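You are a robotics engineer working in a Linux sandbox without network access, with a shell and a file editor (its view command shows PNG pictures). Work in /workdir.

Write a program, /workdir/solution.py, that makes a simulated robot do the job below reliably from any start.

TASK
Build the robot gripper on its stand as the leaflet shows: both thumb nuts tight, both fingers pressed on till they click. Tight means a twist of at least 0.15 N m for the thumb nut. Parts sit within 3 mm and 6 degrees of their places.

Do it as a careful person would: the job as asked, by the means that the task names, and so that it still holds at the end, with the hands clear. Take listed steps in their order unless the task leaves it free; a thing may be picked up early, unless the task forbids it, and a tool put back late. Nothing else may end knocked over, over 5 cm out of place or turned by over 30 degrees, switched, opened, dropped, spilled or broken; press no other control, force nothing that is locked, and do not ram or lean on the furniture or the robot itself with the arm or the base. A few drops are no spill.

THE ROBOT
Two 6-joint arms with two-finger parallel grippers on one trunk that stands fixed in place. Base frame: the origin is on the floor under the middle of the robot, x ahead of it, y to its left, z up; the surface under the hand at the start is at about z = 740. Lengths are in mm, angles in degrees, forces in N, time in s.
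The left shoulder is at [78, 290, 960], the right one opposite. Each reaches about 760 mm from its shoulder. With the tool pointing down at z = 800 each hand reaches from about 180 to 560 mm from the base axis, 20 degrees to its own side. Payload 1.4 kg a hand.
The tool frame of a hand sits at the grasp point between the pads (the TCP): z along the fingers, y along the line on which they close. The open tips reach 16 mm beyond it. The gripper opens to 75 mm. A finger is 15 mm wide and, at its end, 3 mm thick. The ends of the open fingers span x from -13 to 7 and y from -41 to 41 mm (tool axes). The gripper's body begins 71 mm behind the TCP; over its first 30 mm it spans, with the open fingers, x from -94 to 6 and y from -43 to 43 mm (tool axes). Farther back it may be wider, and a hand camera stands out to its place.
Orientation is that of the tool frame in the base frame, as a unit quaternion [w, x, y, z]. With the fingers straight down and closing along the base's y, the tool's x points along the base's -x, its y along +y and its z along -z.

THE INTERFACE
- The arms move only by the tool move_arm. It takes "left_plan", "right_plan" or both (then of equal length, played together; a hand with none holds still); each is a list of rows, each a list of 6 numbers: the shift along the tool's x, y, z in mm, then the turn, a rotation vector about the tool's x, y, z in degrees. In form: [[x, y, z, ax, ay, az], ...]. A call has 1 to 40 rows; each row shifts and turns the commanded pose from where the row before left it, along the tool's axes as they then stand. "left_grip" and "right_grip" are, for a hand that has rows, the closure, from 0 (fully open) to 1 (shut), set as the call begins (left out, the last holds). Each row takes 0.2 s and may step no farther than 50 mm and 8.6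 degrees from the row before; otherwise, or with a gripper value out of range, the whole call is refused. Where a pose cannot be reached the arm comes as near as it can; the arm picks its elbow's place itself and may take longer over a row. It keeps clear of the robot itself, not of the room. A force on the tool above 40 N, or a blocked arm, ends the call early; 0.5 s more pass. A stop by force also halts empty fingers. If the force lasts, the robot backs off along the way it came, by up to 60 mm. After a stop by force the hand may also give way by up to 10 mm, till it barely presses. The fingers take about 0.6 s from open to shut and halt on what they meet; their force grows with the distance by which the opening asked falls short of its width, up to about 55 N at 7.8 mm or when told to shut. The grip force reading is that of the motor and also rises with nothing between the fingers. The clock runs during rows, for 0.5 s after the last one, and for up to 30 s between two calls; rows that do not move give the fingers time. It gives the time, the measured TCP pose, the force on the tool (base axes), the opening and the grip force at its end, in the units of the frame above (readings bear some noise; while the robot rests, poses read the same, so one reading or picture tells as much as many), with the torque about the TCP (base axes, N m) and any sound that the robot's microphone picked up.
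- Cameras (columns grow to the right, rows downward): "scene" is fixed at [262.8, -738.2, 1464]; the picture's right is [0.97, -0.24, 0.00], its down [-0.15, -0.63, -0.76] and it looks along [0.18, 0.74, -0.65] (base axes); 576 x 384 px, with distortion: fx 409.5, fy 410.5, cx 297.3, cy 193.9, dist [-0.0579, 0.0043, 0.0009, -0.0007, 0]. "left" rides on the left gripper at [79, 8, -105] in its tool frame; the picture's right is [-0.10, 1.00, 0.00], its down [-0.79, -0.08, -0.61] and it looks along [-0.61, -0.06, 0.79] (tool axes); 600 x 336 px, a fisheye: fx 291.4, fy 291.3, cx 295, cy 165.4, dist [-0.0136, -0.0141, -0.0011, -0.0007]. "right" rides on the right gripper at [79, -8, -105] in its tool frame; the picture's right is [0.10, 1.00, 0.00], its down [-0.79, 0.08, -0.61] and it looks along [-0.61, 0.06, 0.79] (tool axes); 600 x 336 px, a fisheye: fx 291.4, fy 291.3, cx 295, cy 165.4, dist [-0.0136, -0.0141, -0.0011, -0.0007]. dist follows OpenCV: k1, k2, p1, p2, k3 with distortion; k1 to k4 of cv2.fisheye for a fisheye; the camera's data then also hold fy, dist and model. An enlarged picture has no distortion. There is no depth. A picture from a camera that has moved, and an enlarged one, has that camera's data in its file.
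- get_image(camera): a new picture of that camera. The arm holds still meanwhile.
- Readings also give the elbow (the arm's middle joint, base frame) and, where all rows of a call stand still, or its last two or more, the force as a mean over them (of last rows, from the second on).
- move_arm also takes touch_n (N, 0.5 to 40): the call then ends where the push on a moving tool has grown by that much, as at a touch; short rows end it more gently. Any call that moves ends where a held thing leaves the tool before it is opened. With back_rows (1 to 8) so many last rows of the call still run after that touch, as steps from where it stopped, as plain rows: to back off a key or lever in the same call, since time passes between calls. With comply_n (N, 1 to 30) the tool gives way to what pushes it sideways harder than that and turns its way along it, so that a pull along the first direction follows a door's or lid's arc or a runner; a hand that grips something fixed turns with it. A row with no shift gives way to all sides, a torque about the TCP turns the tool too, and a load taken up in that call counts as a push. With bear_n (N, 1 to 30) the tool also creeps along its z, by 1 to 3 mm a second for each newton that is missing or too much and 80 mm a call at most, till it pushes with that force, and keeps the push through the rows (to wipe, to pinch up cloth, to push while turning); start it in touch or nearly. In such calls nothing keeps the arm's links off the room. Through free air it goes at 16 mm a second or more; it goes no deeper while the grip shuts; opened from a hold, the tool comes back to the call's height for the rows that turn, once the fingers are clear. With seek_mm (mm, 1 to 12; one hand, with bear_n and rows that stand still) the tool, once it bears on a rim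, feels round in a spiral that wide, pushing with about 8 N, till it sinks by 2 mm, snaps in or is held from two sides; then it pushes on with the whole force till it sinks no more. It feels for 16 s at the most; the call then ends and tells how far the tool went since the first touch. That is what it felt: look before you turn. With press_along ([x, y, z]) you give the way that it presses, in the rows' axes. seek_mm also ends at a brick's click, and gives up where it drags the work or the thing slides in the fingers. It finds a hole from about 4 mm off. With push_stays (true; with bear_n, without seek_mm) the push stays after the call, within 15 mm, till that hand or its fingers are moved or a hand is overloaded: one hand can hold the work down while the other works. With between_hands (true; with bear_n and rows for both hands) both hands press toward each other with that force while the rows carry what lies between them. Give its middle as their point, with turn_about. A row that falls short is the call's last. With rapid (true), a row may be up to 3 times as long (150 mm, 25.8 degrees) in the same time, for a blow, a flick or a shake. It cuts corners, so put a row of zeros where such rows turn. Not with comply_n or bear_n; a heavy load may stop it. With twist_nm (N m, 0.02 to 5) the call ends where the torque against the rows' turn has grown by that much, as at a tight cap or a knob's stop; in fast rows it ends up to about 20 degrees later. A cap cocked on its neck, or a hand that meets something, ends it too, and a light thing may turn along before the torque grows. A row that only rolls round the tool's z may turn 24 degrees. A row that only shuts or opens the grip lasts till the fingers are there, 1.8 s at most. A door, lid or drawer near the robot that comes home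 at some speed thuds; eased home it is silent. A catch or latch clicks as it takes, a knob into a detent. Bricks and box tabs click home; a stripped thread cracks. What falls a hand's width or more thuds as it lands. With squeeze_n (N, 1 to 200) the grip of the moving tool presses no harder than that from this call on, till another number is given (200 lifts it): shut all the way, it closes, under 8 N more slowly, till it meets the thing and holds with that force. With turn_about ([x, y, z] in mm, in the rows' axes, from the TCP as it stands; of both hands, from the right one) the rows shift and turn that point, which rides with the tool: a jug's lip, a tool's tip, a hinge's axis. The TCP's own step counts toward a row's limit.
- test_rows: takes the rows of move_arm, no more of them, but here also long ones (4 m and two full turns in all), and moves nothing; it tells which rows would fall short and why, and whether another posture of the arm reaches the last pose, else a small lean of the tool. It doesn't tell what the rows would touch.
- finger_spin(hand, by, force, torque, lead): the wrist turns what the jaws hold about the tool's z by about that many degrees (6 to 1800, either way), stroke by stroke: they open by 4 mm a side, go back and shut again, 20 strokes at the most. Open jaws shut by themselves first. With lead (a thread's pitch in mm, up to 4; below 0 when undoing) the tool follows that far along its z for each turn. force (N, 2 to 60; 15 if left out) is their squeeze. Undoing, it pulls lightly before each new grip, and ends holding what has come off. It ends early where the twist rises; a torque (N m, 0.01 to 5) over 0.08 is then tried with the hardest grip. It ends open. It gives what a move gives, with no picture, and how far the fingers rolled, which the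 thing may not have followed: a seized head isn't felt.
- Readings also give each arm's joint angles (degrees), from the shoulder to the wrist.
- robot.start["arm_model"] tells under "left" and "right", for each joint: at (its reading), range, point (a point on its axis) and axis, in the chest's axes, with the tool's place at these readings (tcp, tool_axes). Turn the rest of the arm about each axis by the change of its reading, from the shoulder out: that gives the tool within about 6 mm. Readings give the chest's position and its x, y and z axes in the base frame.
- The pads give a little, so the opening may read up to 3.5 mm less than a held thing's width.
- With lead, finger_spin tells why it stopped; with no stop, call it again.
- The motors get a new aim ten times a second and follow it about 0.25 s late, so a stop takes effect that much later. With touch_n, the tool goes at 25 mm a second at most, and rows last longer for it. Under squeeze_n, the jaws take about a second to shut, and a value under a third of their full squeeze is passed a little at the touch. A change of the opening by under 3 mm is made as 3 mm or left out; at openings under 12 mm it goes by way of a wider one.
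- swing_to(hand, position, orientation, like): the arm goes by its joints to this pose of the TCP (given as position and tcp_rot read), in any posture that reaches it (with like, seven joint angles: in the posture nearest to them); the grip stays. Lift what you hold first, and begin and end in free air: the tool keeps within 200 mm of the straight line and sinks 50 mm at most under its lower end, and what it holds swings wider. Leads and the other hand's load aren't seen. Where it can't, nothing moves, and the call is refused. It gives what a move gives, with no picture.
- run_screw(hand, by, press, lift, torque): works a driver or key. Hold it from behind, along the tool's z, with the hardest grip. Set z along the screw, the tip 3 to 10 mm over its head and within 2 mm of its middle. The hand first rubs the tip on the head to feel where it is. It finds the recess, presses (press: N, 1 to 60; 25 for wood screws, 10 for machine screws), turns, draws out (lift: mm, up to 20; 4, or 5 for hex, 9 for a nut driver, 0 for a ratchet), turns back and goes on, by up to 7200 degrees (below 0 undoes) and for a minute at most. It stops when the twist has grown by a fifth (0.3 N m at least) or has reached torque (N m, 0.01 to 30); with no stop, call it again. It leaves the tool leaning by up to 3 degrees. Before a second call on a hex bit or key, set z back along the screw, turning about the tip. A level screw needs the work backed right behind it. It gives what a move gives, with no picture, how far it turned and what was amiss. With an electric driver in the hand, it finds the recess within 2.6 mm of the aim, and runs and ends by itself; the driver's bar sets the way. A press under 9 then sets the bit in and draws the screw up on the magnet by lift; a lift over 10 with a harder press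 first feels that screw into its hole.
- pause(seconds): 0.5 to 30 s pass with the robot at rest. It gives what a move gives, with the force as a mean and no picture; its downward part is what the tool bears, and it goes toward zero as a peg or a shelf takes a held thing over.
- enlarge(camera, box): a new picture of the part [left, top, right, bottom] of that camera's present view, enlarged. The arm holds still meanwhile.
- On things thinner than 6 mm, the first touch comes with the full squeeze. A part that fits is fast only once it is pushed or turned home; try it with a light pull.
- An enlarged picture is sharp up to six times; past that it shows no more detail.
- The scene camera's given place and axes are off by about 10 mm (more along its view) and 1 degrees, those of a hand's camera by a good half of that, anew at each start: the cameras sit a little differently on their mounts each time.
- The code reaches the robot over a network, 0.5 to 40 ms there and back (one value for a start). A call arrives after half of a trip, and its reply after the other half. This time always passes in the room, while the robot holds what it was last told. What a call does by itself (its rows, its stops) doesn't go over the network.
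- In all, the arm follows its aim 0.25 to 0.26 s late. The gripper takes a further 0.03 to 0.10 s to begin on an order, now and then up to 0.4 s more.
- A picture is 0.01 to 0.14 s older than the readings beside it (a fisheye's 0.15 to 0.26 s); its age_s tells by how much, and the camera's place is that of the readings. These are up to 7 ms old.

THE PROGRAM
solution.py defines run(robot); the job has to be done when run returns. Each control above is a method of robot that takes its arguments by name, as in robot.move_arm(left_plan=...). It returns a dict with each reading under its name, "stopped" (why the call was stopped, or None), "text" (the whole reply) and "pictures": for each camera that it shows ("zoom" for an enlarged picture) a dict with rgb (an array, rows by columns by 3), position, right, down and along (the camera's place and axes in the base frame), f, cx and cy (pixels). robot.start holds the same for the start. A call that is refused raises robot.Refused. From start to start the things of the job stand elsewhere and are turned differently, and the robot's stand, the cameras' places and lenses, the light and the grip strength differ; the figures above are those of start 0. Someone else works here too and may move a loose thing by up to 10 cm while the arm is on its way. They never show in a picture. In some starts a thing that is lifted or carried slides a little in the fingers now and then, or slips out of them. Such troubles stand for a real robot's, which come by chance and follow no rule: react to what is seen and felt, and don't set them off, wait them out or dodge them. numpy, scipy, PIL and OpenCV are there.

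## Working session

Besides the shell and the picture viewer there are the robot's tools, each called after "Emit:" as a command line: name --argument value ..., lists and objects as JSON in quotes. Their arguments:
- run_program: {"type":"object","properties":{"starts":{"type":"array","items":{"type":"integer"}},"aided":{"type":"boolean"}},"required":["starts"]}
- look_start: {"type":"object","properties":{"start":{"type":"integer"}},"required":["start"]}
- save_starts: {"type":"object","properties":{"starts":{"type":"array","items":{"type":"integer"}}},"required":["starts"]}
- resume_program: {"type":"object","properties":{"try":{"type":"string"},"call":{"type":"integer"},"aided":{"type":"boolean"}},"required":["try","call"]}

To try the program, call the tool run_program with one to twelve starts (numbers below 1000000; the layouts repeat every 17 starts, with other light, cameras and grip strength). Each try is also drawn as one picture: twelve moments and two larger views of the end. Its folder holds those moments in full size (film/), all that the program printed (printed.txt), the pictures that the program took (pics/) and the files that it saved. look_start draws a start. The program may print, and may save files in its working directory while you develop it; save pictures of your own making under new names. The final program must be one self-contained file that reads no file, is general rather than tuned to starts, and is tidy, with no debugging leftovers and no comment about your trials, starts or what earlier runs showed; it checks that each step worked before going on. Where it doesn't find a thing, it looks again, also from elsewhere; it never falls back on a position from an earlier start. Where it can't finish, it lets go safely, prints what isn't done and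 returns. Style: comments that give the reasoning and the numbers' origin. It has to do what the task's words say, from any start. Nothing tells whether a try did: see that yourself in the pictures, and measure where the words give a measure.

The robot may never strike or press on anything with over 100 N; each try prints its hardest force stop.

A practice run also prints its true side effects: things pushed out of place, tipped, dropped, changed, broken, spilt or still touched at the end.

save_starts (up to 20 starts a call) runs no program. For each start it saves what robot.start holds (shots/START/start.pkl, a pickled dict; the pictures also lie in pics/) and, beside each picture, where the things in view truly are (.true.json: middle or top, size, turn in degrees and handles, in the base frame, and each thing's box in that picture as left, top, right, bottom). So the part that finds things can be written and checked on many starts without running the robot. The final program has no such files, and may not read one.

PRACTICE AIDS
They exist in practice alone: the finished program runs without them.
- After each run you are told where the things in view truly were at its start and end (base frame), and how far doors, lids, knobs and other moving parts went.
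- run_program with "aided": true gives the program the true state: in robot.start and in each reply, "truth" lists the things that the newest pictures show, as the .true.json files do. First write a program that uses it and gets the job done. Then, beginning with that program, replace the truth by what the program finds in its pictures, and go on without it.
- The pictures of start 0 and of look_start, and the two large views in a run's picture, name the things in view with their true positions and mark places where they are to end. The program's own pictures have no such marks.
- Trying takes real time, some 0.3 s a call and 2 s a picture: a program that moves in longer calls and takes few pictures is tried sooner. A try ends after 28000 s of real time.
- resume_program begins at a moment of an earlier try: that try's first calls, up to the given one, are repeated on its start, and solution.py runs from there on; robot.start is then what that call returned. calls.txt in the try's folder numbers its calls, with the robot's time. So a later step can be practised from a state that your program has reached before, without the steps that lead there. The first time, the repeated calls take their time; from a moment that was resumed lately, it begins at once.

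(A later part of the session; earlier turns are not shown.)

```bash
cd /workdir; cat src/l_main.py; cat src/d_shapes.py
```

```text
from k_tilt import *
import sys  # dev


# ----------------------------------------------------------------------------------------------
# The whole job: the steps in their order, and what to do when one of them goes wrong.
# ----------------------------------------------------------------------------------------------

class Builder(Righter):
    def __init__(self, robot):
        super().__init__(robot)
        self.done = []
        self.doubted = False  # whether a part that no grip fits has had its second look in this step

    def search(self, kind, step=None):
        """Look for a part: in its seat if it went missing there, in its slot, round its last place, then everywhere."""
        places, near = self.tiles(35), self.last_seen
        self.last_seen = None
        if near is not None:
            if step and norm((near - step.seat(self)[:3, 3])[:2]) < 40 + kind.model.radius and self.fell_in(step):
                return
            spot = np.r_[near[:2], self.table]
            ring = [spot + rot_z(a) @ [130, 0, 0] for a in (0, 180, 90, 270)]
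            ring = [p for p in ring if self.walls[1].depth(p + [0, 0, 5]) > 0 and p[0] > 180]
            places = [spot] + ring + sorted(places, key=lambda p: norm(p - spot))
        places = [W[:3, 3] for own, W in self.slots() if own is kind] + places
        if not self.survey(places, None, [kind]) and not self.survey(self.tiles(-25), None, [kind]):
            raise Stuck("the %s is nowhere to be seen" % kind.name)

    def fell_in(self, step):
        """Whether a part that went missing over its seat is to be seen in it or on its rim."""
        thing = Thing(step.kind, step.seat(self))
        cameras = self.watch_with_both(thing)
        self.things.append(thing)
        try:
            self.check_seat(cameras, thing, step, step.rim, 0.3)
        except Halt:
            pass
        self.last_seen = None
        return thing in self.things

    def recover(self):
        """Get both hands free, and know their places again."""
        for arm in self.arms:
            if arm.lost_aim:
                arm.find_aim()
            if arm.held:
                self.check_hold(arm)
            elif arm.opening < 1:
                arm.relax(opening=arm.width + 14)
            for _ in range(4 if arm.held else 1):  # the shell has to rise by 85 mm to leave the studs
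                if self.gap(arm, arm.joints(), alone=True) < 10:
                    self.lift(arm, 25) if arm.held else self.retreat(arm)
            arm.forget_fix()

    def leg(self, thing, step):
        """Take the next leg of a part's way; tells whether it has arrived. A grip that fails is shunned."""
        try:
            h, site = self.plan(thing, step)
        except Stuck:
            if self.holder(thing):
                self.put_away(self.holder(thing))
            if not self.doubted:
                self.doubted = True
                self.lose(thing, "no grip fits the %s as it seems to lie")
            raise
        part, _, opening = site.choice(h)
        arm, carried = site.arm, site.arm.held is not None
        try:
            if not carried:
                self.fetch(thing, h, site)
            elif site.step:
                self.fit_part(arm, step, part, opening)
            else:
                self.set_down(arm, part, opening)
        except Halt:
            self.shunned.append((arm, site.holds.tools[h], bool(site.step)))
            self.fresh_grip = False
            raise
        for hand in self.arms:
            hand.forget_fix()
        return carried and site.step is step

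    def pick(self, kind, step):
        """The part in hand, or else the loose one of a kind that is nearest to the seat."""
        held = [arm.held[0] for arm in self.arms if arm.held]
        return (held + sorted(self.loose(kind), key=lambda t: norm(t.middle() - step.seat(self)[:3, 3])))[0]

    def bring(self, kind, step=None, thing=None):
        """Bring a part of a kind to its seat, or a given one to a free spot, whatever happens on the way."""
        self.shunned, self.doubted, trouble, moved = [], False, None, []
        for _ in range(24):
            try:
                if trouble:
                    trouble = self.recover()
                if self.last_seen is not None or sum(t.kind is kind and not t.built for t in self.things) == 0:
                    self.search(kind, step)
                if step in self.placed or (not step and thing not in self.things):
                    return
                thing = self.pick(kind, step) if step else thing
                if self.leg(thing, step):
                    return
            except Stuck:
                if not (step and thing and self.make_room(thing, moved)):
                    raise
            except (Halt, self.robot.Refused) as halt:
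                LOG('HALT', halt)  # dev
                trouble = halt
        raise Stuck(str(trouble or "the %s never got to its place" % kind.name))

    def make_room(self, thing, moved):
        """Move the nearest loose neighbour of a part that no grip can get at, of those not moved before."""
        near = [t for t in self.standing([thing] + moved) if t.kind and not t.built and t.kind not in (BOARD, MAST, COVER)
                and norm(t.middle() - thing.middle()) < 130 + t.model.radius]
        if near and thing in self.standing():
            moved.append(min(near, key=lambda t: norm(t.middle() - thing.middle()) - t.model.radius))
            self.move_aside(moved[-1])
            return True
        return False

    def move_aside(self, thing):
        try:
            self.bring(thing.kind, thing=thing)
        except Stuck:
            self.let_go()

    def fasten(self, step):
        for attempt in range(4):
            try:
                return self.tighten(step)
            except (Halt, self.robot.Refused):
                LOG('HALT', sys.exc_info()[1])  # dev
                if attempt == 3:
                    raise
                self.recover()

    def set_aside(self):
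        """Take loose parts away from the stand while they can still be reached. One that had to be looked
        for anew gets its turn in the next round."""
        for _ in range(3):
            things = self.walled_in()
            for thing in things:
                self.move_aside(thing)
            if not things:
                return

    def build(self):
        for arm in self.arms:
            arm.find_aim()
        self.find_all()
        self.set_aside()
        for step in STEPS:
            self.bring(step.kind, step)
            if step.thread:
                self.fasten(step)
            self.done.append(step)
        self.final_check()

    def final_check(self):
        """Right the fingers in turn, till both are found in place, since work on one may stir the other."""
        calm, misses = 0, {}
        for step in PAD_STEPS * 4:
            if calm < 2:
                try:
                    self.recover()
                    misses[step] = self.pad_miss(self.watch_with_both(self.placed[step], 15), step)
                    calm += 1
                    if not self.near_enough(misses[step]):
                        calm, misses[step] = 0, self.right_finger(step)
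                except (Halt, self.robot.Refused):
                    LOG('HALT', sys.exc_info()[1])  # dev
                    calm = 0
        self.done = [step for step in self.done if norm(misses.get(step, np.zeros(2))) < 3]

    def let_go(self):
        """Put a part that is still in hand on the table."""
        for arm in self.arms:
            for _ in range(3):
                try:
                    self.recover()
                    if arm.held:
                        self.leg(arm.held[0], None)
                except (Halt, self.robot.Refused):
                    continue

    def withdraw(self):
        """Leave everything standing, with both hands empty and far from it."""
        self.let_go()
        for arm in self.arms + self.arms[:1]:
            self.park(arm)


def run(robot):
    builder = Builder(robot)
    try:
        builder.build()
    except (Halt, robot.Refused) as halt:
        print("Stopped:", halt)
    finally:
        builder.withdraw()
        left = [step.kind.name for step in STEPS if step not in builder.done]
        print("Not done: " + ", ".join(left) if left else "The gripper is built.")
from c_chain import *
from functools import lru_cache


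# ----------------------------------------------------------------------------------------------
# The kit. All sizes are in mm and were measured by fitting these shapes to enlarged pictures.
# A part's frame has its origin in the middle of its underside, as it sits in the finished gripper.
# The stand's frame: x to the robot's right, y away from the robot, z up.
# ----------------------------------------------------------------------------------------------

STUDS = (-61.0, 61.0)
FEET = 2.0  # the stand's plate, and with it its frame, lies this high over the table

STAND = Model(
    [block(74.8, 44.8, (0, 5.8), "navy"), Rod(0, 0, 25.5, 5.8, 27, "steel"),
     block(71.9, 27.9, (27, 33.9), "steel"), block(68.4, 24.45, (33.9, 36.1), "steel"),
     block(68.4, 24.45, (36.1, 37.6), "steel", taper=1.6),
     Rod(0, 0, 19, 37.6, 47.6, "steel"), Rod(32, 0, 10.85, 37.6, 45.4, "black"),
     block((-36.17, -27.83), 20.4, (37.6, 48.3), "black"),
     block(11.55, (-69.55, -46.45), (30.2, 44.2), "steel"), block(11.55, (-69.55, -25), (26.45, 30.2), "steel")]
    + [Rod(x, y, 4.7, 5.8, 9.1, "steel") for x in (-64, 64) for y in (-35, 35)]
    + [rod for x in STUDS for rod in (Rod(x, 0, 2.91, 37.6, 102.7, "steel"), Rod(x, 0, 2.91, 102.7, 113.9, "bright"),
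                                      Rod(x, 0, 2.91, 113.9, 115.3, "bright", top=1.95))],
    [Rod(0, 0, 15.5, 37.6, 47.6), Rod(32, 0, 8.5, 37.6, 45.4), block((-33.55, -30.45), 17.6, (37.6, 48.3)),
     block(7.8, (-65.8, -50.2), (30.2, 44.2))])

# The wooden holder of board and mast, with the board's slot at its origin; the cover's wooden rest.
HOLDER = Model([block((-20.4, 70.5), 26.2, (0, 5), "wood"), block(6.8, 24.3, (5, 17.6), "wood"),
                block((37.9, 64.1), 13.1, (5, 17.6), "wood")])
REST = Model([block(55, 25, (0, 4), "wood", drawn=False)]
             + [block(x, 25, (4, 18), "wood", drawn=False) for x in ((-55, -45), (45, 55))])

# The leaflet: an A3 card that leans back by 30 degrees over a foot. Its origin is at its lower edge.
EASEL = Hull([(x, y, z) for x in (-210, 210) for y, z in ((0, 0), (0, 3), (148, 260), (185, 0))])


class Kind:
    """A kind of part.

    period: it looks and fits the same after this turn about its z axis (0: it is round).
    grips: (axis on which the jaws close, width, point between their tips, how poor a hold it is).
    rests: the ways it can lie on the table, as rotations.
    key: the tint by which it stands out in a picture; "grey" ones do so only by their edges.
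    """

    def __init__(self, name, count, key, model, period, grips, rests, pattern=None):
        self.name, self.count, self.key, self.model, self.period, self.grips = name, count, key, model, period, grips
        self.mass = 0.02
        self.members = [(self, model, np.eye(4))]  # what is found when this shape is
        self.pattern = pattern or period or 360.0  # the turn after which its picture repeats
        self.turns = np.array([pose(rot_z(a)) for a in np.arange(0, 360, period or 15.0)])
        self.rests = [pose(R, (0, 0, -(model.skin() @ R.T)[:, 2].min())) for R in rests]


X, Y, Z = np.eye(3)
UP, OVER = np.eye(3), rot_x(180)

MOTOR = Kind("motor", 1, "black", Model(
    [Rod(0, 0, 15, 0, 30.6, "steel"), Rod(0, 0, 15, 30.6, 42.3, "black"), Rod(0, 0, 3, 42.3, 56.8, "steel"),
     Rod(0, 0, 3, 56.8, 58, "steel", top=2)]),
    0, [(Y, 30, (0, 0, 31), 0), (Y, 30, (0, 0, 23), 1)], [UP, rot_y(90)])

CAPACITOR = Kind("capacitor", 1, "blue", Model([Rod(0, 0, 8, 0, 29.6, "blue"), Rod(0, 0, 6.5, 29, 29.7, "bright")]),
                 0, [(Y, 16, (0, 0, 21), 0), (Y, 16, (0, 0, 25), 2)], [UP, rot_y(90), OVER])

BOARD = Kind("driver board", 1, "green", Model([block(1.05, 17, (0, 36), "green"), block(3.95, 9, (15.6, 30.4), "black")]),
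             180, [(X, 8, (0, 0, 25), 0), (X, 8, (0, 0, 30), 1), (Y, 34, (0, 0, 27), 1)], [rot_y(90), rot_y(90) @ rot_y(10)])

SHELL = Kind("shell", 1, "grey", Model([block(72, 28, (0, 46), "cream")], [block(69, 25, (-1, 47))]),
             180, [(Y, 56, (0, 0, 34), 0), (Y, 56, (-20, 0, 36), 2), (Y, 56, (20, 0, 36), 2), (Z, 46, (0, 16, 23), 3),
                   (X, 3, (70.5, 0, 36), 4), (X, 3, (-70.5, 0, 36), 4)],
             [UP, rot_x(90)])

DECK = Kind("deck", 1, "grey", Model(
    [block(72, 28, (0, 6), "slate"), block(72, (24.7, 28), (6, 16.6), "slate"), block(72, (-28, -24.7), (6, 16.6), "slate"),
     block((24, 72), 10.9, (6, 16.6), "slate"), block((-72, -24), 10.9, (6, 16.6), "slate")],
    [Rod(x, 0, 3.55, 0, 16.6) for x in STUDS] + [Rod(0, 0, 4.9, 0, 6)]),
    180, [(Y, 56, (0, 0, 11.5), 0), (Z, 16.6, (0, 22, 8.3), 3), (Z, 16.6, (0, -22, 8.3), 3)],
    [UP, OVER, rot_x(90)])

PINION = Kind("pinion", 1, "brass", Model(
    [Rod(0, 0, 11.1, 0, 9, "brass"), Rod(0, 0, 7, 9, 20, "brass")]
    + [Hull(apply(pose(rot_z(a)), [(r, s * w, z) for r, w in ((10.8, 1.27), (13.75, 0.6)) for s in (-1, 1) for z in (0, 9)]),
            "brass") for a in range(0, 360, 18)], [Rod(0, 0, 3.33, 0, 20)]),
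    0, [(Y, 14, (0, 0, 20.7), 0), (Y, 14, (0, 0, 22), 2)], [UP, OVER, rot_y(90), rot_y(110)], pattern=18.0)

RACK = Kind("rack", 2, "grey", Model(
    [block(41, (-6.25, 3.8), (0, 10), "steel"), block((-13.5, 2.5), (-4.5, 3.3), (10, 22), "steel"),
     block((-11.4, 0.4), (-4.5, 3.3), (22, 32.8), "steel"), block((-11.4, 0.4), (-4.5, 3.3), (32.8, 34), "steel", taper=1.2)]
    + [Hull([(x + s * w, y, z) for y, w in ((3.5, 1.5), (6.4, 0.5)) for s in (-1, 1) for z in (0, 10)], "steel")
       for x in -35 + 3.92 * np.arange(20)]),
    360, [(Y, 8, (-5.5, -0.6, 21), 0), (X, 16, (-5.5, -0.6, 20.5), 0.5), (Y, 8, (-5.5, -0.6, 28), 1), (Z, 10, (12, -1, 5), 3)],
    [UP, rot_x(90), rot_x(-95)])

COVER = Kind("cover", 1, "grey", Model(
    [block(72, 28, (0, 5.8), "steel")],
    [Rod(x, 0, 3.6, 0, 5.8) for x in STUDS] + [Rod(0, 0, 8.4, 0, 5.8), block((1, 51), (13.2, 23.6), (0, 5.8)),
                                               block((-51, -1), (-23.6, -13.2), (0, 5.8))]),
    180, [(Y, 56, (0, 0, 4), 0), (Y, 56, (0, 0, 7), 0.7), (Z, 5.8, (-14, 20, 2.9), 3), (Z, 5.8, (14, -20, 2.9), 3)],
    [UP, OVER])

NUT = Kind("thumb nut", 2, "brass",
           Model([Rod(0, 0, 7, 0, 7, "brass"), Rod(0, 0, 10.9, 7, 18, "brass")], [Rod(0, 0, 3.28, 0, 18)]),
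           0, [(Y, 22, (0, 0, 12), 0), (Y, 22, (0, 0, 17.5), 2)], [UP, OVER, rot_y(90), rot_y(60)])

FINGER = Kind("finger", 2, "orange", Model(
    [block(8.93, 17.85, (0, 17.3), "orange"), block(4.46, (0.47, 16.45), (17.3, 64.5), "orange"),
     block(4.46, (0.47, 16.45), (64.5, 66), "orange", taper=1.45)],
    [block(6.3, (-14.5, -5.8), (0, 13))]),
    360, [(Y, 16, (0, 8.5, 34), 0), (Y, 16, (0, 8.5, 50), 1), (Y, 36, (0, 0, 11), 1), (X, 9, (0, 8.5, 50), 1),
          (X, 9, (0, 8.5, 32), 1), (X, 18, (0, 0, 11), 0), (Z, 66, (0, 8.5, 33), 3), (Y, 16, (0, 8.5, 60), 3)],
    [rot_y(95.3), rot_y(-95.3), UP, rot_x(-91.7), rot_x(111)])

SLEEVE = np.vstack([block(7.8, 11.35, (0, 22.8)).corners, block(8.4, 9.9, (2.5, 21)).corners])  # with its ribs
PAD = Kind("finger pad", 2, "black", Model(
    [Hull(SLEEVE, "black", smooth=True), pebble(7.95, 11.35, (22.6, 25.7), 1.1, "black")], [block(5.1, 8.6, (0, 22.8))]),
    180, [(X, 16, (0, 0, 16), 0), (Y, 23, (0, 0, 16), 0.5), (X, 16, (0, 0, 13), 1), (Y, 23, (0, 0, 13), 1.5)],
    [UP, OVER, rot_y(90), rot_x(90)])

# The mast looks the same after a quarter turn, but goes in the way round that it was laid out.
MAST = Kind("mast", 1, "grey", Model([block(7, 7, (0, 58.5), "steel"), block(7, 7, (58.5, 60), "steel", taper=1.5)]),
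            180, [(axis, 14, (0, 0, z), cost) for axis in (X, Y) for z, cost in ((48, 0), (54, 1), (36, 1))],
            [UP, rot_y(90)], pattern=90.0)

CAMERA = Kind("camera", 1, "black", Model(
    [block(21, 11.9, (0, 8.9), "black"), block(20.75, 11.5, (8.9, 23.6), "black")]
    + [Rod(x, 0, 6.05, 23.6, 25.6, "bright") for x in (-12, 12)],
    [block(7.6, 7.6, (0, 8.9))] + [Rod(x, 0, 4.35, 25.4, 25.6) for x in (-12, 12)]),
    180, [(Y, 24, (0, 0, 14), 0), (X, 42, (0, 0, 14), 0), (Y, 24, (0, 0, 11.5), 1), (X, 42, (0, 0, 11.5), 1)],
    [UP, OVER, rot_x(90), rot_y(90)])

# Masses in kg, from the arm's sag under the heavier parts; the others weigh too little to matter.
MOTOR.mass, SHELL.mass, DECK.mass, COVER.mass = 0.12, 0.06, 0.18, 0.11

KINDS = [MOTOR, CAPACITOR, BOARD, SHELL, DECK, PINION, RACK, COVER, NUT, FINGER, PAD, MAST, CAMERA]

# Board, mast and cover are laid out on wooden fixtures, and are looked for together with these.
HELD_UP = [(BOARD, BOARD.model, shift(0, 0, 5.7)), (MAST, MAST.model, shift(51, 0, 5.7))]
FULL_HOLDER = Kind("holder", 0, "wood", Model(HOLDER.pieces + [
    Hull(apply(T, piece.corners), piece.tint) for _, model, T in HELD_UP for piece in model.pieces]), 360, [], [UP])
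FULL_HOLDER.members = HELD_UP + [(None, HOLDER, np.eye(4))]
FULL_REST = Kind("rest", 0, "grey", COVER.model, 180, [], [])
FULL_REST.rests, FULL_REST.members = [shift(0, 0, 18)], [(COVER, COVER.model, np.eye(4)), (None, REST, shift(0, 0, -18))]

HOLDER_SET, REST_SET = {HOLDER, BOARD.model, MAST.model}, {REST, COVER.model}

# How the kit is laid out: the fingers lie on a side and all else stands upright.
LAID_OUT = [(kind, kind.rests[:2 if kind is FINGER else 1]) for kind in KINDS + [FULL_HOLDER, FULL_REST]
            if kind not in (BOARD, MAST, COVER)]
ANY_WAY = ([(kind, kind.rests) for kind in KINDS + [FULL_HOLDER, FULL_REST]]
           + [(BOARD, [shift(0, 0, 5.7)]), (MAST, [shift(0, 0, 5.7)]), (COVER, FULL_REST.rests)])


# ----------------------------------------------------------------------------------------------
# The robot's hand, in the tool frame, measured in the same way from the other hand's camera.
# ----------------------------------------------------------------------------------------------

OPEN = 75.0
PINCH = np.array([0.5, 0.0, 9.0])  # the middle of the jaws' last 14 mm, where they hold a small part

# Sections through a jaw: z, the x of its slanted back edge, its inner face at front and back, its
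# outer face. The last three count from the tips' inner faces.
JAW_SECTIONS = [(16, -5.45, 0, -0.3, 2.8), (-10.7, -30, 1.88, 0.94, 7.5), (-47, -60.9, 4.43, 2.69, 22.8),
                (-53, -94, 4.8, 2.5, 23), (-60, -94, 4.8, 2.5, 23)]


def jaw_pieces(width, sides=(-1, 1)):
    rings = [[(6.5, front, z), (back, rear, z), (6.5, outer, z), (back, outer, z)]
             for z, back, front, rear, outer in JAW_SECTIONS]
    return [Hull([(x, s * (width / 2 + y), z) for x, y, z in a + b], "jaw", drawn=k < 2)
            for s in sides for k, (a, b) in enumerate(zip(rings, rings[1:]))]


ONE_JAW = Model(jaw_pieces(0, sides=(1,)))
PALM = Model([block((-88, 2), 45, (-76, -54), drawn=False), block((-90, -15), 29, (-200, -76), drawn=False)])
CAMERA_BOOM = Model([block((70, 104), 25, (-131, -96)), block((-15, 70), 12, (-118, -102))])


@lru_cache(maxsize=64)
def hand_model(width):
    """The hand as a picture shows it, at an opening in mm."""
    return Model(jaw_pieces(width) + PALM.pieces)
```

```bash
cd /workdir; cat src/i_grasp.py
```

```text
from h_find import *


# ----------------------------------------------------------------------------------------------
# Choosing grips: which arm takes a part how, and whether it has to set it down on the way.
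# ----------------------------------------------------------------------------------------------

STANDOFF = 55.0  # the hand stops this far short of a part, to look at it
REGRASP = 7.0  # what setting a part down and taking it anew costs, on the scale of the grips' costs
# Turns of a hand out of true that the closing jaws make good: one jaw raised, more lean, another heading.
SKEWS = np.array(list(product((0, -8, 8, -16, 16), (0, -3.3, 3.3), (0, -10, 10, -20, 20, -28, 28, -36, 36, -44, 44))), float)
LOOSE = RACK, FINGER, PAD, MAST, CAMERA  # these have play in their seats, and give way to a light touch
STACKED = MOTOR, SHELL, DECK, COVER  # these lie flat, but the later steps push them about by some 0.6 mm
CAPS = PAD, CAMERA  # these slip over the tip of a tall part, which a push would rock


class Stuck(Halt):
    """There is no way on from here that the planner knows."""


class Holds:
    """Ways to hold a part: for each the tool's pose in the part's frame, the width and a cost."""

    def __init__(self, found, taken=False):
        self.found = found
        self.tools, self.widths, self.costs = (np.array(v, float) for v in zip(*found))
        self.corners = np.array([hand_corners(w + 10) for w in self.widths])
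        self.taken = np.arange(len(found)) >= len(found) - taken  # the last one may be the grip that a hand has now


def own_depth(model, T, width):
    """How far a hand at T, in a part's frame, keeps off that part; its body has to keep 4 mm more."""
    inside = apply(inv(T), model.skin())
    return min(hand_depth(inside, width).min(), BODY_BULK.depth(inside).min() - 4)


@lru_cache(maxsize=None)
def holds_of(kind):
    found = []
    for axis, width, point, cost in kind.grips:
        for y in (axis, -axis):
            for angle in range(0, 360, 10):
                z = turn(angle * y) @ np.roll(axis, 1)
                R = np.c_[np.cross(y, z), y, z]
                T = pose(R, point - R @ PINCH)
                found.append((T, width, cost))
                # Where the part lies too low for that, the jaws take less of it and keep 2.5 mm off the table.
                # Of the thin cover that leaves very little.
                for rest in kind.rests:
                    rise = 2.5 - apply(rest @ T, hand_corners(width))[:, 2].min()
                    if 0.7 < rise < 9 and abs(rest[2, :3] @ y) < 0.1 and rest[2, :3] @ z < -0.5:
                        found.append((shift(*rise * rest[2, :3]) @ T, width, cost + 0.2 * rise + 4 * (kind is COVER)))
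    # The jaws have to close on the right place even if the hand comes 2 mm too far.
    return Holds([(T, width, cost) for T, width, cost in found if own_depth(kind.model, T @ shift(0, 0, 2), width) > -0.6])


def skewed(tools, widths, skews):
    """Rows of tool poses, each row turned about the jaws' tips by one of the skews. The higher jaw keeps its height."""
    tips = tools @ np.r_[PINCH, 1]
    tips[..., 2] -= np.abs(np.sin(np.radians(skews[:, :1]))) * widths / 2
    facing = spin(2, np.degrees(np.arctan2(-tools[..., 0, 1], tools[..., 1, 1])))
    roll, pitch, yaw = (spin(k, skews[:, k, None]) for k in range(3))
    R = facing @ yaw @ roll @ pitch @ np.swapaxes(facing, -1, -2) @ tools[..., :3, :3]
    return poses(R, tips[..., :3] - R @ PINCH)


class Site:
    """A pose at which an arm is to take or leave a part, with a cost for each hold. The costs come
    from the reach alone at first; check() adds what the surroundings allow."""

    def __init__(self, room, arm, thing, holds, W, extra=0.0, step=None, skews=SKEWS[:1]):
        self.room, self.arm, self.thing, self.holds, self.step = room, arm, thing, holds, step
        self.parts, self.checked = np.tile(W @ thing.kind.turns, (len(skews), 1, 1)), {}
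        skews = np.repeat(skews, len(thing.kind.turns), 0)
        self.skewed = np.hypot(skews[:, 0], skews[:, 2])
        self.tools = self.parts[:, None] @ holds.tools
        if skews.any():
            self.tools = skewed(self.tools, holds.widths, skews)
        floor = (holds.corners @ self.tools[..., 2, :3, None])[..., 0].min(-1) + self.tools[..., 2, 3] - room.table
        rise = np.clip(2.2 - floor, 0, 3.0 * skews.any())
        self.tools[..., 2, 3] += rise
        floor += rise
        usable = (self.tools[..., 2, 2] < -0.15) & (floor > np.where(holds.taken, -10, 1.8))
        tools = self.tools[usable]
        raised, backed = shift(0, 0, step.clear + 8 if step else 30) @ tools, tools @ shift(0, 0, -STANDOFF)
        q = [arm.chain.joints(T) for T in ([tools, raised] if step else [tools, raised, backed])]
        margin = np.min([arm.margin(angles) for angles in q], 0)
        margin += 2.5 * np.broadcast_to(holds.taken, usable.shape)[usable]
        leaning = np.degrees(np.arccos(np.clip(-tools[:, 2, 2], -1, 1)))
        # The camera sees best from 20 to 60 degrees above a part; from straight above the jaws hide its foot.
        view = np.degrees(np.arcsin(unit(tools[:, :3, :3] @ (arm.mount()[:3, 3] - PINCH))[:, 2]))
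        cost = (leaning / 45) ** 2 + (np.maximum(16 - margin, 0) / 7) ** 2 + np.maximum(4 - floor[usable], 0) / 2
        cost += np.maximum(np.abs(view - 40) - 22, 0) / (7 if step else 25) + np.maximum(5 - view, 0) / 4
        if step:
            # A nearly stretched arm makes poor small moves.
            cost += (np.maximum(arm.chain.crank + 32 - q[0][:, 2], 0) / 7) ** 2
            cost += (np.maximum(view - 60, 0) / 8) ** 2 * (thing.kind in CAPS)
        self.table = np.full(usable.shape, np.inf)
        # Under 4 degrees to a joint's limit there is hardly room for corrections, so that is a last resort.
        self.table[usable] = np.where(margin > 2, cost + 15 * (margin < 4), np.inf)
        # The wider a part is, the likelier friction keeps it askew in the jaws. At over 33 degrees they may flick it away.
        skew = self.skewed[:, None]
        self.table += (skew / 8) ** 1.5 * np.maximum(holds.widths / 18, 1) + 12 * (skew > 33) + rise + extra
        self.costs = self.table.min(0)

    def check(self, h):
        """Settle the cost of a hold, and the best of the part's equal turns for it."""
        room, width, best = self.room, self.holds.widths[h], (np.inf, None, None)
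        least = 0.3 if self.holds.taken[h] else 2.0
        for s in np.argsort(self.table[:, h]):
            if self.table[s, h] >= best[0]:
                break
            T = self.tools[s, h]
            if self.step:
                heights = np.arange(self.step.drop(self.holds.tools[h], width), self.step.clear + 8, 15)
                way = [shift(0, 0, up) @ T for up in heights]
            else:
                way = [T, T @ shift(0, 0, -0.4 * STANDOFF), T @ shift(0, 0, -STANDOFF), shift(0, 0, 15) @ T]
            shut = min([room.hand_gap(W, width, [self.thing], floor=False) for W in way[:None if self.step else 1]], default=0.0)
            for spare, dearer in ((12, 0), (7, 0.7)) if self.step else ((22, 0), (11, 1.0)):
                opening, gap = min(width + spare + self.skewed[s] / 2, OPEN), shut
                if self.skewed[s]:
                    gap = min(gap, own_depth(self.thing.model, inv(self.parts[s]) @ T, opening))
                for W in way:
                    if gap >= least:
                        gap = min(gap, room.hand_gap(W, opening, [self.thing], floor=False))
                cost = self.table[s, h] + dearer + (max(7 - gap, 0) / 3) ** 2
                if gap >= least and cost < best[0] and room.link_gap(self.arm, self.arm.chain.joints(T)) > 8:
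                    best = min(best, (cost + self.blind(s, T), s, opening), key=lambda b: b[0])
        self.costs[h], self.checked[h] = best[0], best[1:]

    def blind(self, s, T):
        """The cost of what other things hide of the part from the hand's camera."""
        skin, up = self.thing.model.skin(), shift(0, 0, self.step.rim + 3 if self.step else 0)
        marks = apply(up @ self.parts[s], skin[::len(skin) // 24])
        eyes = [(up @ T @ shift(0, 0, -back) @ self.arm.mount())[:3, 3] for back in ((0,) if self.step else (0, STANDOFF))]
        return 12 * np.mean([self.room.hidden(eye, marks, [self.thing]).mean() ** 2 for eye in eyes])

    def choice(self, h):
        """The part's pose, the tool's pose and the opening for a checked hold."""
        s, opening = self.checked[h]
        return self.parts[s], self.tools[s, h], opening


class Planner(Finder):
    def __init__(self, robot):
        super().__init__(robot)
        self.placed = {}  # the part that each finished step has put in
        self.shunned = []  # grips that have failed in this step: (arm, tool's pose in the part, whether at the seat)
        self.fresh_grip = False  # whether the grip that a hand has now is yet to fail

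    def free_spots(self, thing):
        """The roomiest place in each of five strips of the table, from right to left."""
        spots = []
        for middle in (-280, -130, 0, 130, 280):
            grid = np.array([(x, middle + y, self.table + 8) for x in range(240, 481, 20) for y in range(-60, 61, 20)])
            room = np.min([bulk_of(t.model).depth(apply(inv(t.pose), grid)) - (50 if t is self.stand else 0)
                           for t in self.standing([thing])]
                          + [wall.depth(grid) - 40 for wall in self.walls] + [self.inland(grid) + 20], 0)
            score = np.minimum(room, thing.model.radius + 60) - 0.1 * norm(grid[:, :2] - [340, middle])
            if room[score.argmax()] > 0.3 * thing.model.radius + 15:
                spots.append(grid[score.argmax()] - [0, 0, 8])
        return spots

    def stopovers(self, thing):
        """Poses in which a part could be set down, with what each costs beyond a plain regrasp."""
        kind, found = thing.kind, []
        for spot in self.free_spots(thing):
            for k, rest in enumerate(kind.rests):
                upright = abs(rest[2, 2]) > 0.99
                for angle in range(0, (kind.period or 1) if upright else 360, 30):
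                    W = pose(rot_z(angle)) @ rest
                    W = shift(*spot) @ shift(*-apply(W, kind.model.middle)[:2]) @ W
                    on_table = self.inland(apply(W, kind.model.corners)).min() > 0
                    if on_table and self.part_gap(kind.model, W, [thing], floor=False) > 15:
                        cost = (k > (kind is FINGER)) + 2.0 * (kind is BOARD) + max(300 - spot[0], 0) / 40
                        found.append((W, cost))
        return found

    def plan(self, thing, step=None):
        """The next leg of the cheapest way to bring a part to its seat, or with no step to a free spot:
        (hold, site), where it is to be taken or, if it is in hand, left. Holds like the shunned ones cost more."""
        holds, holder = holds_of(thing.kind), self.holder(thing)
        if holder:
            holds = Holds(holds.found + [(inv(holder.held[1]), holder.span, 0.0)], taken=True)
        own = np.array([np.where(holds.taken, np.inf, holds.costs)] * 2)

        def site(arm, W, at=None, **more):
            failed = [(thing.kind.turns @ T)[:, None, :3, :3] for one, T, seated in self.shunned
                      if one is arm and seated == bool(at)]
            alike = sum(np.linalg.norm(holds.tools[:, :3, :3] - R, axis=(2, 3)).min(0) < 0.4 for R in failed)
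            extra = (REGRASP + 2 if at else 2.5) * alike * ~(holds.taken & self.fresh_grip)
            return Site(self, arm, thing, holds, W, extra, at, **more)

        starts = None if holder else [site(arm, thing.pose) for arm in self.arms]
        cost, sites = np.inf, [[], []]
        if step:
            sites = [[site(arm, step.seat(self), step)] for arm in self.arms]
            cost, path = self.cheapest(holder, starts, sites, np.zeros(1), own)
        if cost > REGRASP + 4:
            stops = self.stopovers(thing)
            sites = [known + [Site(self, arm, thing, holds, *s) for s in stops] for arm, known in zip(self.arms, sites)]
            final = np.r_[0, np.full(len(stops), np.inf)] if step else np.zeros(len(stops))
            cost, path = self.cheapest(holder, starts, sites, final, own)
            if cost > 2 * REGRASP + 12 and not holder and (thing.kind.period or lean(thing.pose) > 20):
                starts = [site(arm, thing.pose, skews=SKEWS) for arm in self.arms]
                cost, path = self.cheapest(holder, starts, sites, final, own)
        if cost == np.inf:
            raise Stuck("no grip brings the %s to its place" % thing.kind.name)
        LOG('plan', thing, cost, [(s.arm.side[0], 'seat' if s.step else s.choice(h)[0][:2, 3].round(), int(holds.widths[h]), round(180 - lean(s.choice(h)[1])), s.costs[h]) + (('skew', s.skewed[s.checked[h][0]]) if s.skewed[s.checked[h][0]] else ()) for h, s in path])  # dev
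        S.path = path  # dev
        return path[0]

    def cheapest(self, holder, starts, sites, final, own):
        """Shortest path over sites and holds. sites lists the same poses for each arm, and final is 0
        for those where the path may end. The sites on the best path are checked until it stands."""
        between = np.array([[site.costs for site in row] for row in sites]).reshape(2, len(final), own.shape[1])
        for _ in range(3000 if len(final) else 0):
            # With n regrasps left: the cost to come for a part left at each site, and for one in hand.
            onward, ahead = [final], [(between + final[:, None]).min(1)]
            for _ in range(3 if final.max() > 0 else 0):
                onward.append(np.minimum(final, (between + (own + ahead[-1])[:, None]).min((0, 2)) + REGRASP))
                ahead.append((between + onward[-1][:, None]).min(1))
            if holder:
                total = np.full(own.shape, np.inf)
                total[self.arms.index(holder), -1] = ahead[-1][self.arms.index(holder), -1]
            else:
                total = np.array([site.costs for site in starts]) + own + ahead[-1]
            if total.min() == np.inf:
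                break
            a, h = np.unravel_index(total.argmin(), total.shape)
            path = [] if holder else [(a, None, h)]
            for n in reversed(range(len(onward))):
                m = (between[a, :, h] + onward[n]).argmin()
                path.append((a, m, h))
                if final[m] == 0:
                    break
                a, h = np.unravel_index((between[:, m] + own + ahead[n - 1]).argmin(), own.shape)
                path.append((a, m, h))
            legs = [(h, starts[a] if m is None else sites[a][m]) for a, m, h in path]
            if all(h in site.checked for h, site in legs):
                return total.min(), legs
            for (a, m, h), (_, site) in zip(path, legs):
                if h not in site.checked:
                    site.check(h)
                    if m is not None:
                        between[a, m, h] = site.costs[h]
        return np.inf, None

    def easiest_grip(self, thing, W, holds):
        """The best of some holds on a part at W: (cost, hold, site)."""
        best = np.inf, None, None
        for arm in self.arms:
            site = Site(self, arm, thing, holds, W)
            for h in np.argsort(site.costs + holds.costs):
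                if site.costs[h] + holds.costs[h] >= best[0]:
                    break
                site.check(h)
                best = min(best, (site.costs[h] + holds.costs[h], h, site), key=lambda b: b[0])
        return best

    def walled_in(self):
        """Loose parts by the stand that the growing gripper would shut off before their turn."""
        found, things, placed = [], self.things, self.placed
        self.things, self.placed = [t for t in things if t.built or not t.kind], dict(placed)
        for step in (s for s in STEPS if s not in placed):
            near = [t for t in things if t.kind is step.kind and not t.built and norm(t.middle() - self.stand.middle()) < 220]
            found += [t for t in near if t not in found and self.easiest_grip(t, t.pose, holds_of(t.kind))[0] > 6]
            self.placed[step] = Thing(step.kind, step.seat(self))
            self.things.append(self.placed[step])
        self.things, self.placed = things, placed
        return found


# ----------------------------------------------------------------------------------------------
# The leaflet's steps.
# ----------------------------------------------------------------------------------------------

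class Step:
    """Put a part at a place in the stand's frame, or in the frame of the part from an earlier step.

    rim: the height over the seat at which the part meets its guide; play: how far off it may be there.
    clear: the height from which it is lowered straight. flush: it is as wide as what it sits on."""

    def __init__(self, kind, place, rim, play, clear=0.0, flush=False, on=None, thread=0.0):
        self.kind, self.place, self.rim, self.play, self.flush, self.on = kind, place, rim, play, flush, on
        self.clear, self.thread, self.click = max(clear, rim + 10), thread, kind is FINGER
        self.socket = np.array([0, -10.15 * self.click, 0])  # where the part is best pushed

    def seat(self, room):
        return (room.placed[self.on].pose if self.on else room.stand.pose) @ self.place

    def nominal(self, room):
        """The seat, if all that lies under it were exactly in its place."""
        return (self.on.nominal(room) if self.on else room.stand.pose) @ self.place

    def drop(self, hold, width):
        """The part is let go 2 mm under this height, to slide home by itself: a cap, and a flush part
        in jaws that reach below it. 0 for a part that is pushed home."""
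        if self.flush:
            return max(0.0, 2.0 - apply(hold, hand_corners(width))[:, 2].min())
        return 4.0 if self.kind in CAPS else 0.0

    def past(self, drop):
        """Under this height a part is in its guide. Two cameras may misjudge a big part's height by 1.5 mm."""
        return max(drop + 1.5, 2.7, self.rim - (3 if self.kind in CAPS else 4))

    def home(self, drop):
        """Under this height the hand has done its part. A finger's click is checked by itself."""
        return self.past(drop) if drop or self.click else min(self.past(drop), 2.5)


HALF = pose(rot_z(180))
MOTOR_STEP = Step(MOTOR, shift(0, 0, 37.6), 10, 0.5, clear=25)
DECK_STEP = Step(DECK, shift(0, 0, 79.9), 35.4, 1.2, flush=True)
RACK_STEPS = [Step(RACK, T @ shift(-16.5, -17.5, 6), 10.6, 0.6, clear=32, on=DECK_STEP) for T in (np.eye(4), HALF)]
FINGER_STEPS = [Step(FINGER, shift(-5.5, 9.55, 21.5), 12.5, 1.0, on=step) for step in RACK_STEPS]
PAD_STEPS = [Step(PAD, shift(0, 8.46, 43.6), 22.4, 0.7, on=step) for step in FINGER_STEPS]
MAST_STEP = Step(MAST, shift(0, -58, 30.2), 14, 0.7)
STEPS = [MOTOR_STEP,
         Step(CAPACITOR, shift(32, 0, 37.6), 7.8, 0.5, clear=45),
         Step(BOARD, shift(-32, 0, 37.6), 10.7, 0.5, clear=45),
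         Step(SHELL, shift(0, 0, 33.9), 3.7, 1.3, clear=92),
         DECK_STEP,
         Step(PINION, shift(0, 0, 48.3), 9.7, 1.0, on=MOTOR_STEP),
         *RACK_STEPS,
         Step(COVER, shift(0, 0, 96.5), 23.4, 1.0, flush=True),
         *[Step(NUT, shift(x, 0, 108.3), 7, 1.0, thread=6.0) for x in STUDS],
         *FINGER_STEPS,
         *PAD_STEPS,
         MAST_STEP,
         Step(CAMERA, shift(0, 0, 51), 9, 1.0, on=MAST_STEP)]
```

```bash
cd /workdir; cat dev/pz2.py; ls runs/060_start245 runs/060_start245/pics | head -30; sed -n 700,960p runs/060_start245/calls.txt | cut -c1-170
```

```text
"""montage of a run's own pictures: pz2.py RUN lo hi [size] [cols]"""
import cv2,glob,numpy as np,re,sys
run,lo,hi=sys.argv[1],int(sys.argv[2]),int(sys.argv[3]); size=int(sys.argv[4]) if len(sys.argv)>4 else 300; cols=int(sys.argv[5]) if len(sys.argv)>5 else 6
num=lambda f:int(re.search(r'(\d+)_zoom',f).group(1))
sel=[f for f in sorted(glob.glob('/workdir/runs/%s/pics/*_zoom.png'%run),key=num) if lo<=num(f)<=hi]
sel=sel[::max(1,-(-len(sel)//30))]
ims=[]
for f in sel:
    im=cv2.imread(f); im=cv2.resize(im,(size,size),interpolation=cv2.INTER_AREA); im=(255*(im/255.)**0.7).astype(np.uint8); cv2.putText(im,str(num(f)),(5,20),0,0.7,(0,0,255),2); ims.append(im)
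while len(ims)%cols: ims.append(np.zeros_like(ims[0]))
cv2.imwrite('/workdir/tmp/m.png',np.vstack([np.hstack(ims[i:i+cols]) for i in range(0,len(ims),cols)]))
runs/060_start245:
calls.txt
film
film.png
pics
printed.txt
solution.py

runs/060_start245/pics:
000_left.json
000_left.png
000_right.json
000_right.png
000_scene.json
000_scene.png
004_zoom.json
004_zoom.png
005_zoom.json
005_zoom.png
006_zoom.json
006_zoom.png
009_zoom.json
009_zoom.png
013_zoom.json
013_zoom.png
015_zoom.json
015_zoom.png
018_zoom.json
018_zoom.png
019_zoom.json
700 1048.2 s swing_to
701 1050.0 s move_arm
702 1052.7 s move_arm
703 1053.5 s move_arm
704 1054.5 s move_arm
705 1055.8 s move_arm
706 1056.5 s swing_to
707 1058.5 s move_arm
708 1062.6 s move_arm
709 1063.4 s swing_to
710 1063.4 s enlarge
711 1065.5 s move_arm
712 1065.6 s enlarge
713 1068.4 s move_arm
714 1070.2 s move_arm
715 1070.2 s enlarge
716 1073.6 s move_arm
717 1081.2 s move_arm
718 1081.9 s swing_to
719 1082.0 s enlarge
720 1082.6 s enlarge
721 1082.6 s enlarge
722 1084.5 s move_arm
723 1085.3 s move_arm
724 1085.3 s enlarge
725 1085.4 s enlarge
726 1087.0 s move_arm
727 1088.2 s move_arm
728 1089.5 s move_arm
729 1089.5 s enlarge
730 1089.6 s enlarge
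731 1091.3 s move_arm
732 1092.5 s move_arm
733 1092.5 s enlarge
734 1092.5 s enlarge
735 1093.8 s swing_to
736 1095.1 s move_arm
737 1095.2 s enlarge
738 1095.2 s enlarge
739 1096.8 s move_arm
740 1096.8 s enlarge
741 1096.8 s enlarge
742 1098.6 s move_arm
743 1099.8 s move_arm
744 1099.8 s enlarge
745 1099.8 s enlarge
746 1101.3 s swing_to
747 1102.6 s move_arm
748 1102.6 s enlarge
749 1102.7 s enlarge
750 1104.4 s move_arm
751 1105.6 s move_arm
752 1106.7 s move_arm
753 1107.8 s move_arm
754 1109.0 s move_arm
755 1110.3 s move_arm
756 1111.5 s move_arm
757 1112.7 s move_arm
758 1113.8 s move_arm
759 1114.9 s move_arm
760 1116.1 s move_arm
761 1117.2 s move_arm
762 1117.3 s enlarge
763 1117.3 s enlarge
764 1119.1 s move_arm
765 1120.2 s move_arm
766 1120.2 s enlarge
767 1120.3 s enlarge
768 1121.5 s swing_to
769 1122.8 s move_arm
770 1124.2 s move_arm
771 1129.2 s move_arm
772 1129.3 s enlarge
773 1129.3 s enlarge
774 1131.8 s move_arm
775 1133.0 s move_arm
776 1134.1 s move_arm
777 1134.2 s enlarge
778 1134.2 s enlarge
779 1135.9 s move_arm
780 1137.0 s move_arm
781 1138.4 s move_arm
782 1139.5 s move_arm
783 1140.7 s move_arm
784 1140.7 s enlarge
785 1140.7 s enlarge
786 1143.1 s move_arm
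787 1144.9 s move_arm
788 1146.2 s move_arm
789 1146.2 s enlarge
790 1146.3 s enlarge
791 1148.5 s move_arm
792 1150.7 s move_arm
793 1151.7 s move_arm
794 1151.7 s enlarge
795 1151.7 s enlarge
796 1153.7 s swing_to
797 1154.7 s move_arm
798 1155.4 s move_arm
799 1155.4 s enlarge
800 1155.5 s enlarge
801 1157.6 s move_arm
802 1158.3 s move_arm
803 1158.3 s enlarge
804 1158.4 s enlarge
805 1160.5 s move_arm
806 1161.4 s move_arm
807 1161.4 s enlarge
808 1161.5 s enlarge
809 1163.4 s move_arm
810 1164.5 s move_arm
811 1166.5 s move_arm
812 1166.5 s enlarge
813 1166.6 s enlarge
814 1171.3 s move_arm
815 1177.0 s move_arm
816 1177.0 s enlarge
817 1181.0 s move_arm
818 1181.1 s enlarge
819 1181.1 s enlarge
820 1185.0 s move_arm
821 1185.8 s swing_to
822 1185.8 s enlarge
823 1187.9 s move_arm
824 1188.0 s enlarge
825 1189.2 s move_arm
826 1189.2 s enlarge
827 1192.2 s move_arm
828 1193.9 s move_arm
829 1194.0 s enlarge
830 1196.5 s move_arm
831 1198.0 s move_arm
832 1198.7 s swing_to
833 1198.8 s enlarge
834 1199.5 s enlarge
835 1199.5 s enlarge
836 1203.2 s move_arm
837 1203.9 s move_arm
838 1205.3 s move_arm
839 1206.0 s move_arm
840 1207.3 s move_arm
841 1208.1 s move_arm
842 1209.4 s move_arm
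843 1210.2 s move_arm
844 1211.5 s move_arm
845 1212.2 s move_arm
846 1213.6 s move_arm
847 1214.3 s move_arm
848 1215.7 s move_arm
849 1216.4 s move_arm
850 1217.8 s move_arm
851 1218.5 s move_arm
852 1219.9 s move_arm
853 1220.6 s move_arm
854 1222.0 s move_arm
855 1222.7 s move_arm
856 1224.0 s move_arm
857 1224.8 s move_arm
858 1226.1 s move_arm
859 1226.9 s move_arm
860 1228.2 s move_arm
861 1229.0 s move_arm
862 1230.3 s move_arm
863 1231.1 s move_arm
864 1232.4 s move_arm
865 1233.2 s move_arm
866 1234.5 s move_arm
867 1235.2 s move_arm
868 1236.6 s move_arm
869 1237.3 s move_arm
870 1238.7 s move_arm
871 1239.4 s move_arm
872 1240.8 s move_arm
873 1241.5 s move_arm
874 1242.9 s move_arm
875 1243.6 s move_arm
876 1245.0 s move_arm
877 1245.7 s move_arm
878 1247.1 s move_arm
879 1247.8 s move_arm
880 1249.2 s move_arm
881 1249.9 s move_arm
882 1251.2 s move_arm
883 1252.0 s move_arm
884 1253.7 s move_arm
885 1255.5 s move_arm
886 1257.2 s move_arm
887 1259.0 s move_arm
888 1260.9 s move_arm
889 1262.1 s move_arm
890 1262.8 s swing_to
891 1262.9 s enlarge
892 1263.6 s enlarge
893 1263.7 s enlarge
894 1267.0 s move_arm
895 1267.7 s move_arm
896 1269.0 s move_arm
897 1269.8 s move_arm
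898 1271.1 s move_arm
899 1271.9 s move_arm
900 1273.2 s move_arm
901 1274.0 s move_arm
902 1275.4 s move_arm
903 1276.1 s move_arm
904 1277.5 s move_arm
905 1278.2 s move_arm
906 1279.6 s move_arm
907 1280.3 s move_arm
908 1281.7 s move_arm
909 1282.5 s move_arm
910 1283.9 s move_arm
911 1284.6 s move_arm
912 1285.9 s move_arm
913 1286.7 s move_arm
914 1288.0 s move_arm
915 1288.8 s move_arm
916 1290.1 s move_arm
917 1290.9 s move_arm
918 1292.2 s move_arm
919 1293.0 s move_arm
920 1294.3 s move_arm
921 1295.1 s move_arm
922 1296.4 s move_arm
923 1297.2 s move_arm
924 1298.5 s move_arm
925 1299.3 s move_arm
926 1300.6 s move_arm
927 1301.4 s move_arm
928 1302.7 s move_arm
929 1303.5 s move_arm
930 1304.8 s move_arm
931 1305.5 s move_arm
932 1306.9 s move_arm
933 1307.6 s move_arm
934 1309.0 s move_arm
935 1309.7 s move_arm
936 1311.1 s move_arm
937 1311.8 s move_arm
938 1313.2 s move_arm
939 1313.9 s move_arm
940 1315.3 s move_arm
941 1316.1 s move_arm
942 1317.9 s move_arm
943 1319.6 s move_arm
944 1321.4 s move_arm
945 1323.1 s move_arm
946 1327.2 s move_arm
947 1328.0 s swing_to
948 1328.7 s move_arm
949 1330.9 s move_arm
950 1331.0 s enlarge
951 1333.6 s move_arm
952 1333.7 s enlarge
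953 1336.3 s move_arm
954 1336.4 s enlarge
955 1338.7 s move_arm
956 1338.7 s enlarge
957 1341.9 s move_arm
958 1341.9 s enlarge
959 1344.0 s move_arm
960 1344.0 s enlarge
```

```bash
cd /workdir; ls runs/060_start245/pics | grep zoom.png | sed 's/_zoom.png//' | sort -n | awk '$1>740' | tr '\n' ' '; echo; cat runs/060_start245/printed.txt; tail -3 runs/060_start245/calls.txt; grep -c enlarge runs/060_start245/calls.txt; ls runs/060_start245/pics | grep -c zoom.png; python dev/pz2.py 060_start245 860 1100 300 6; cat src/k_screw.py
```

```text
742 743 764 766 769 774 775 776 779 780 784 785 788 789 792 793 795 796 799 800 803 804 817 818 821 822 827 828 833 834 840 841 845 846 850 851 855 856 859 860 863 864 868 869 872 874 875 878 880 882 886 890 891 892 949 950 951 1009 1011 1013 1015 1017 1019 1021 1023 1025 1027 1029 1031 1033 1035 1037 1039 1041 1043 1045 1047 1049 1051 1054 1056 1058 1060 1062 1064 1066 1068 1070 1072 1074 1076 1078 1080 1082 1084 1086 1088 1090 1092 1094 1097 1100 1102 1105 1107 1110 1112 1114 1116 1118 1120 1122 1124 1126 1128 1130 1132 1134 1136 1138 1140 1142 1144 1146 1148 1150 1152 1154 1156 1158 1160 1162 1164 1167 1169 1171 1173 1175 1178 1180 1183 1185 1188 1190 1192 1194 1196 1198 1201 1203 1205 1207 1209 1211 1213 1215 1218 1220 1222 1224 1226 1228 1230 1232 1234 1236 1238 1240 1242 1244 1246 1248 1250 
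Stopped: the finger is nowhere to be seen
Not done: finger, finger, finger pad, finger pad, mast, camera
1188 1670.8 s move_arm
1189 1673.4 s move_arm
1190 1674.5 s move_arm
402
402
from j_work import *


# ----------------------------------------------------------------------------------------------
# Running a thumb nut down. Most studs lie beyond the reach of an upright hand, so the hand leans
# and swings round the stud, stroke by stroke.
# ----------------------------------------------------------------------------------------------

NUT_OPENING = 35.0  # leaves 6 mm on each side of the head for the swing back
SWING_STEP = 6.0  # degrees
PITCH = 1.0  # mm a turn
TWIST = 0.3  # N m: the task asks for 0.15, and the joints' friction blurs the reading by about 0.1


class Screwer(Fitter):
    def best_swing(self, thing, seat):
        """The arm, and the tool's poses in the nut's frame, of the longest clockwise swing that is free."""
        tried, best = [], (0.0, None, None)
        for arm, slant in product(self.arms, range(-45, 46, 5)):
            R = rot_y(180 + slant)
            holds = poses(spin(2, -np.arange(0, 720, SWING_STEP)), (0, 0, 0)) @ pose(R, 14 * Z - R @ PINCH)
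            margins = [arm.margin(arm.chain.joints(shift(0, 0, up) @ seat @ holds)) for up in (-6, 0, 25)]
            tried.append((arm, holds, np.min(margins, 0) > 5, 1 - abs(slant) / 150))
        for arm, holds, usable, worth in sorted(tried, key=lambda t: -t[3] * len(longest_run(t[2]))):
            run = longest_run(usable)
            if len(run) * worth <= best[0]:
                break
            tools = shift(0, 0, -6) @ seat @ holds[run]
            run = run[longest_run([self.hand_gap(T, NUT_OPENING, [thing]) > 2.5
                                   and self.link_gap(arm, arm.chain.joints(T)) > 8 for T in tools])]
            best = max(best, (len(run) * worth, arm, holds[run]), key=lambda b: b[0])
        if best[0] < 8:
            raise Stuck("no hand can turn the thumb nut")
        LOG('swing', best[1].side, SWING_STEP * (len(best[2]) - 1), 180 - lean(best[2][0]))  # dev
        return best[1:]

    def stroke(self, arm, tools, hard):
        """Grip at the first of some tool poses, swing through them, and let go. The end of a hard stroke
        is slow, as the robot feels a twist only then; tells whether that twist came to TWIST."""
        path, tight = arm.chain.joints(tools), False
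        quick = path[-8 if hard else -1::-3][::-1]
        arm.follow(np.vstack([np.tile(path[0], (4, 1)), quick]), 0, free=False, rapid=True, squeeze_n=200 if hard else 22)
        if hard and arm.relax():
            arm.follow(path[-7:], rest=0, free=False, twist_nm=TWIST)
            tight = "torque" in (arm.reply["stopped"] or "")
        LOG('  stroke', hard, tight, arm.width, arm.moment[2], arm.read[5])  # dev
        arm.relax(opening=NUT_OPENING)
        if arm.lost_aim:
            arm.find_aim()
        return tight

    def tighten(self, step):
        """Run a nut down with a light grip, watching its height. Then turn it with the hardest grip until
        the robot has twice felt the twist. The jaws slip at about 0.5 N m, which does the thread no harm."""
        thing, seat = self.placed[step], step.seat(self)
        thing.pose = seat @ shift(0, 0, self.offset(thing, step)[1][2])
        arm, holds = self.best_swing(thing, seat)
        cameras = [arm] + self.post_watcher(arm, seat @ holds[::3], thing, thing.pose)
        self.travel(arm, arm.chain.joints(shift(0, 0, 25) @ seat @ holds[0]), NUT_OPENING, rest=0)
        descent = PITCH * SWING_STEP * (len(holds) - 1) / 360
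        felt, expected = 0, np.inf
        for _ in range(9):
            arm.find_aim()
            self.observe(cameras, thing, step, 0.4)
            height = self.offset(thing, step)[1][2] + step.thread
            LOG(' nut at', height, expected)  # dev
            hard = height < 1.0 or height > expected + 0.6 or felt > 0
            for _ in range(int(max(2.2 if hard else min(height - 0.2, 2.2), 1.01 * descent) / descent)):
                thing.pose = seat @ shift(0, 0, max(height, 0) - step.thread)
                self.swing_back(arm, thing.pose @ holds)
                felt = felt + 1 if self.stroke(arm, thing.pose @ holds, hard) else 0
                expected = height = height - descent * (felt == 0)
                if felt >= 2 and height < 2:
                    thing.pose = seat @ shift(0, 0, -step.thread)
                    return self.retreat(arm)
        self.retreat(arm)
        raise Stuck("a thumb nut won't get tight")

    def swing_back(self, arm, tools):
        """Bring the open hand to the first of the poses of a swing, by way of those in between."""
        now = norm((tools[:, :3, :3] - arm.tool()[:3, :3]).reshape(-1, 9)).argmin()
        if now > 3:
            arm.follow(arm.chain.joints(tools[:now - 2:3][::-1]), free=False, rapid=True)
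        else:
            arm.glide(tools[0], 9)


def longest_run(flags):
    """The indices of the longest stretch of true flags."""
    edges = np.flatnonzero(np.diff(np.r_[0, flags, 0])).reshape(-1, 2)
    return np.arange(*max(edges, key=lambda e: e[1] - e[0], default=(0, 0)))
```

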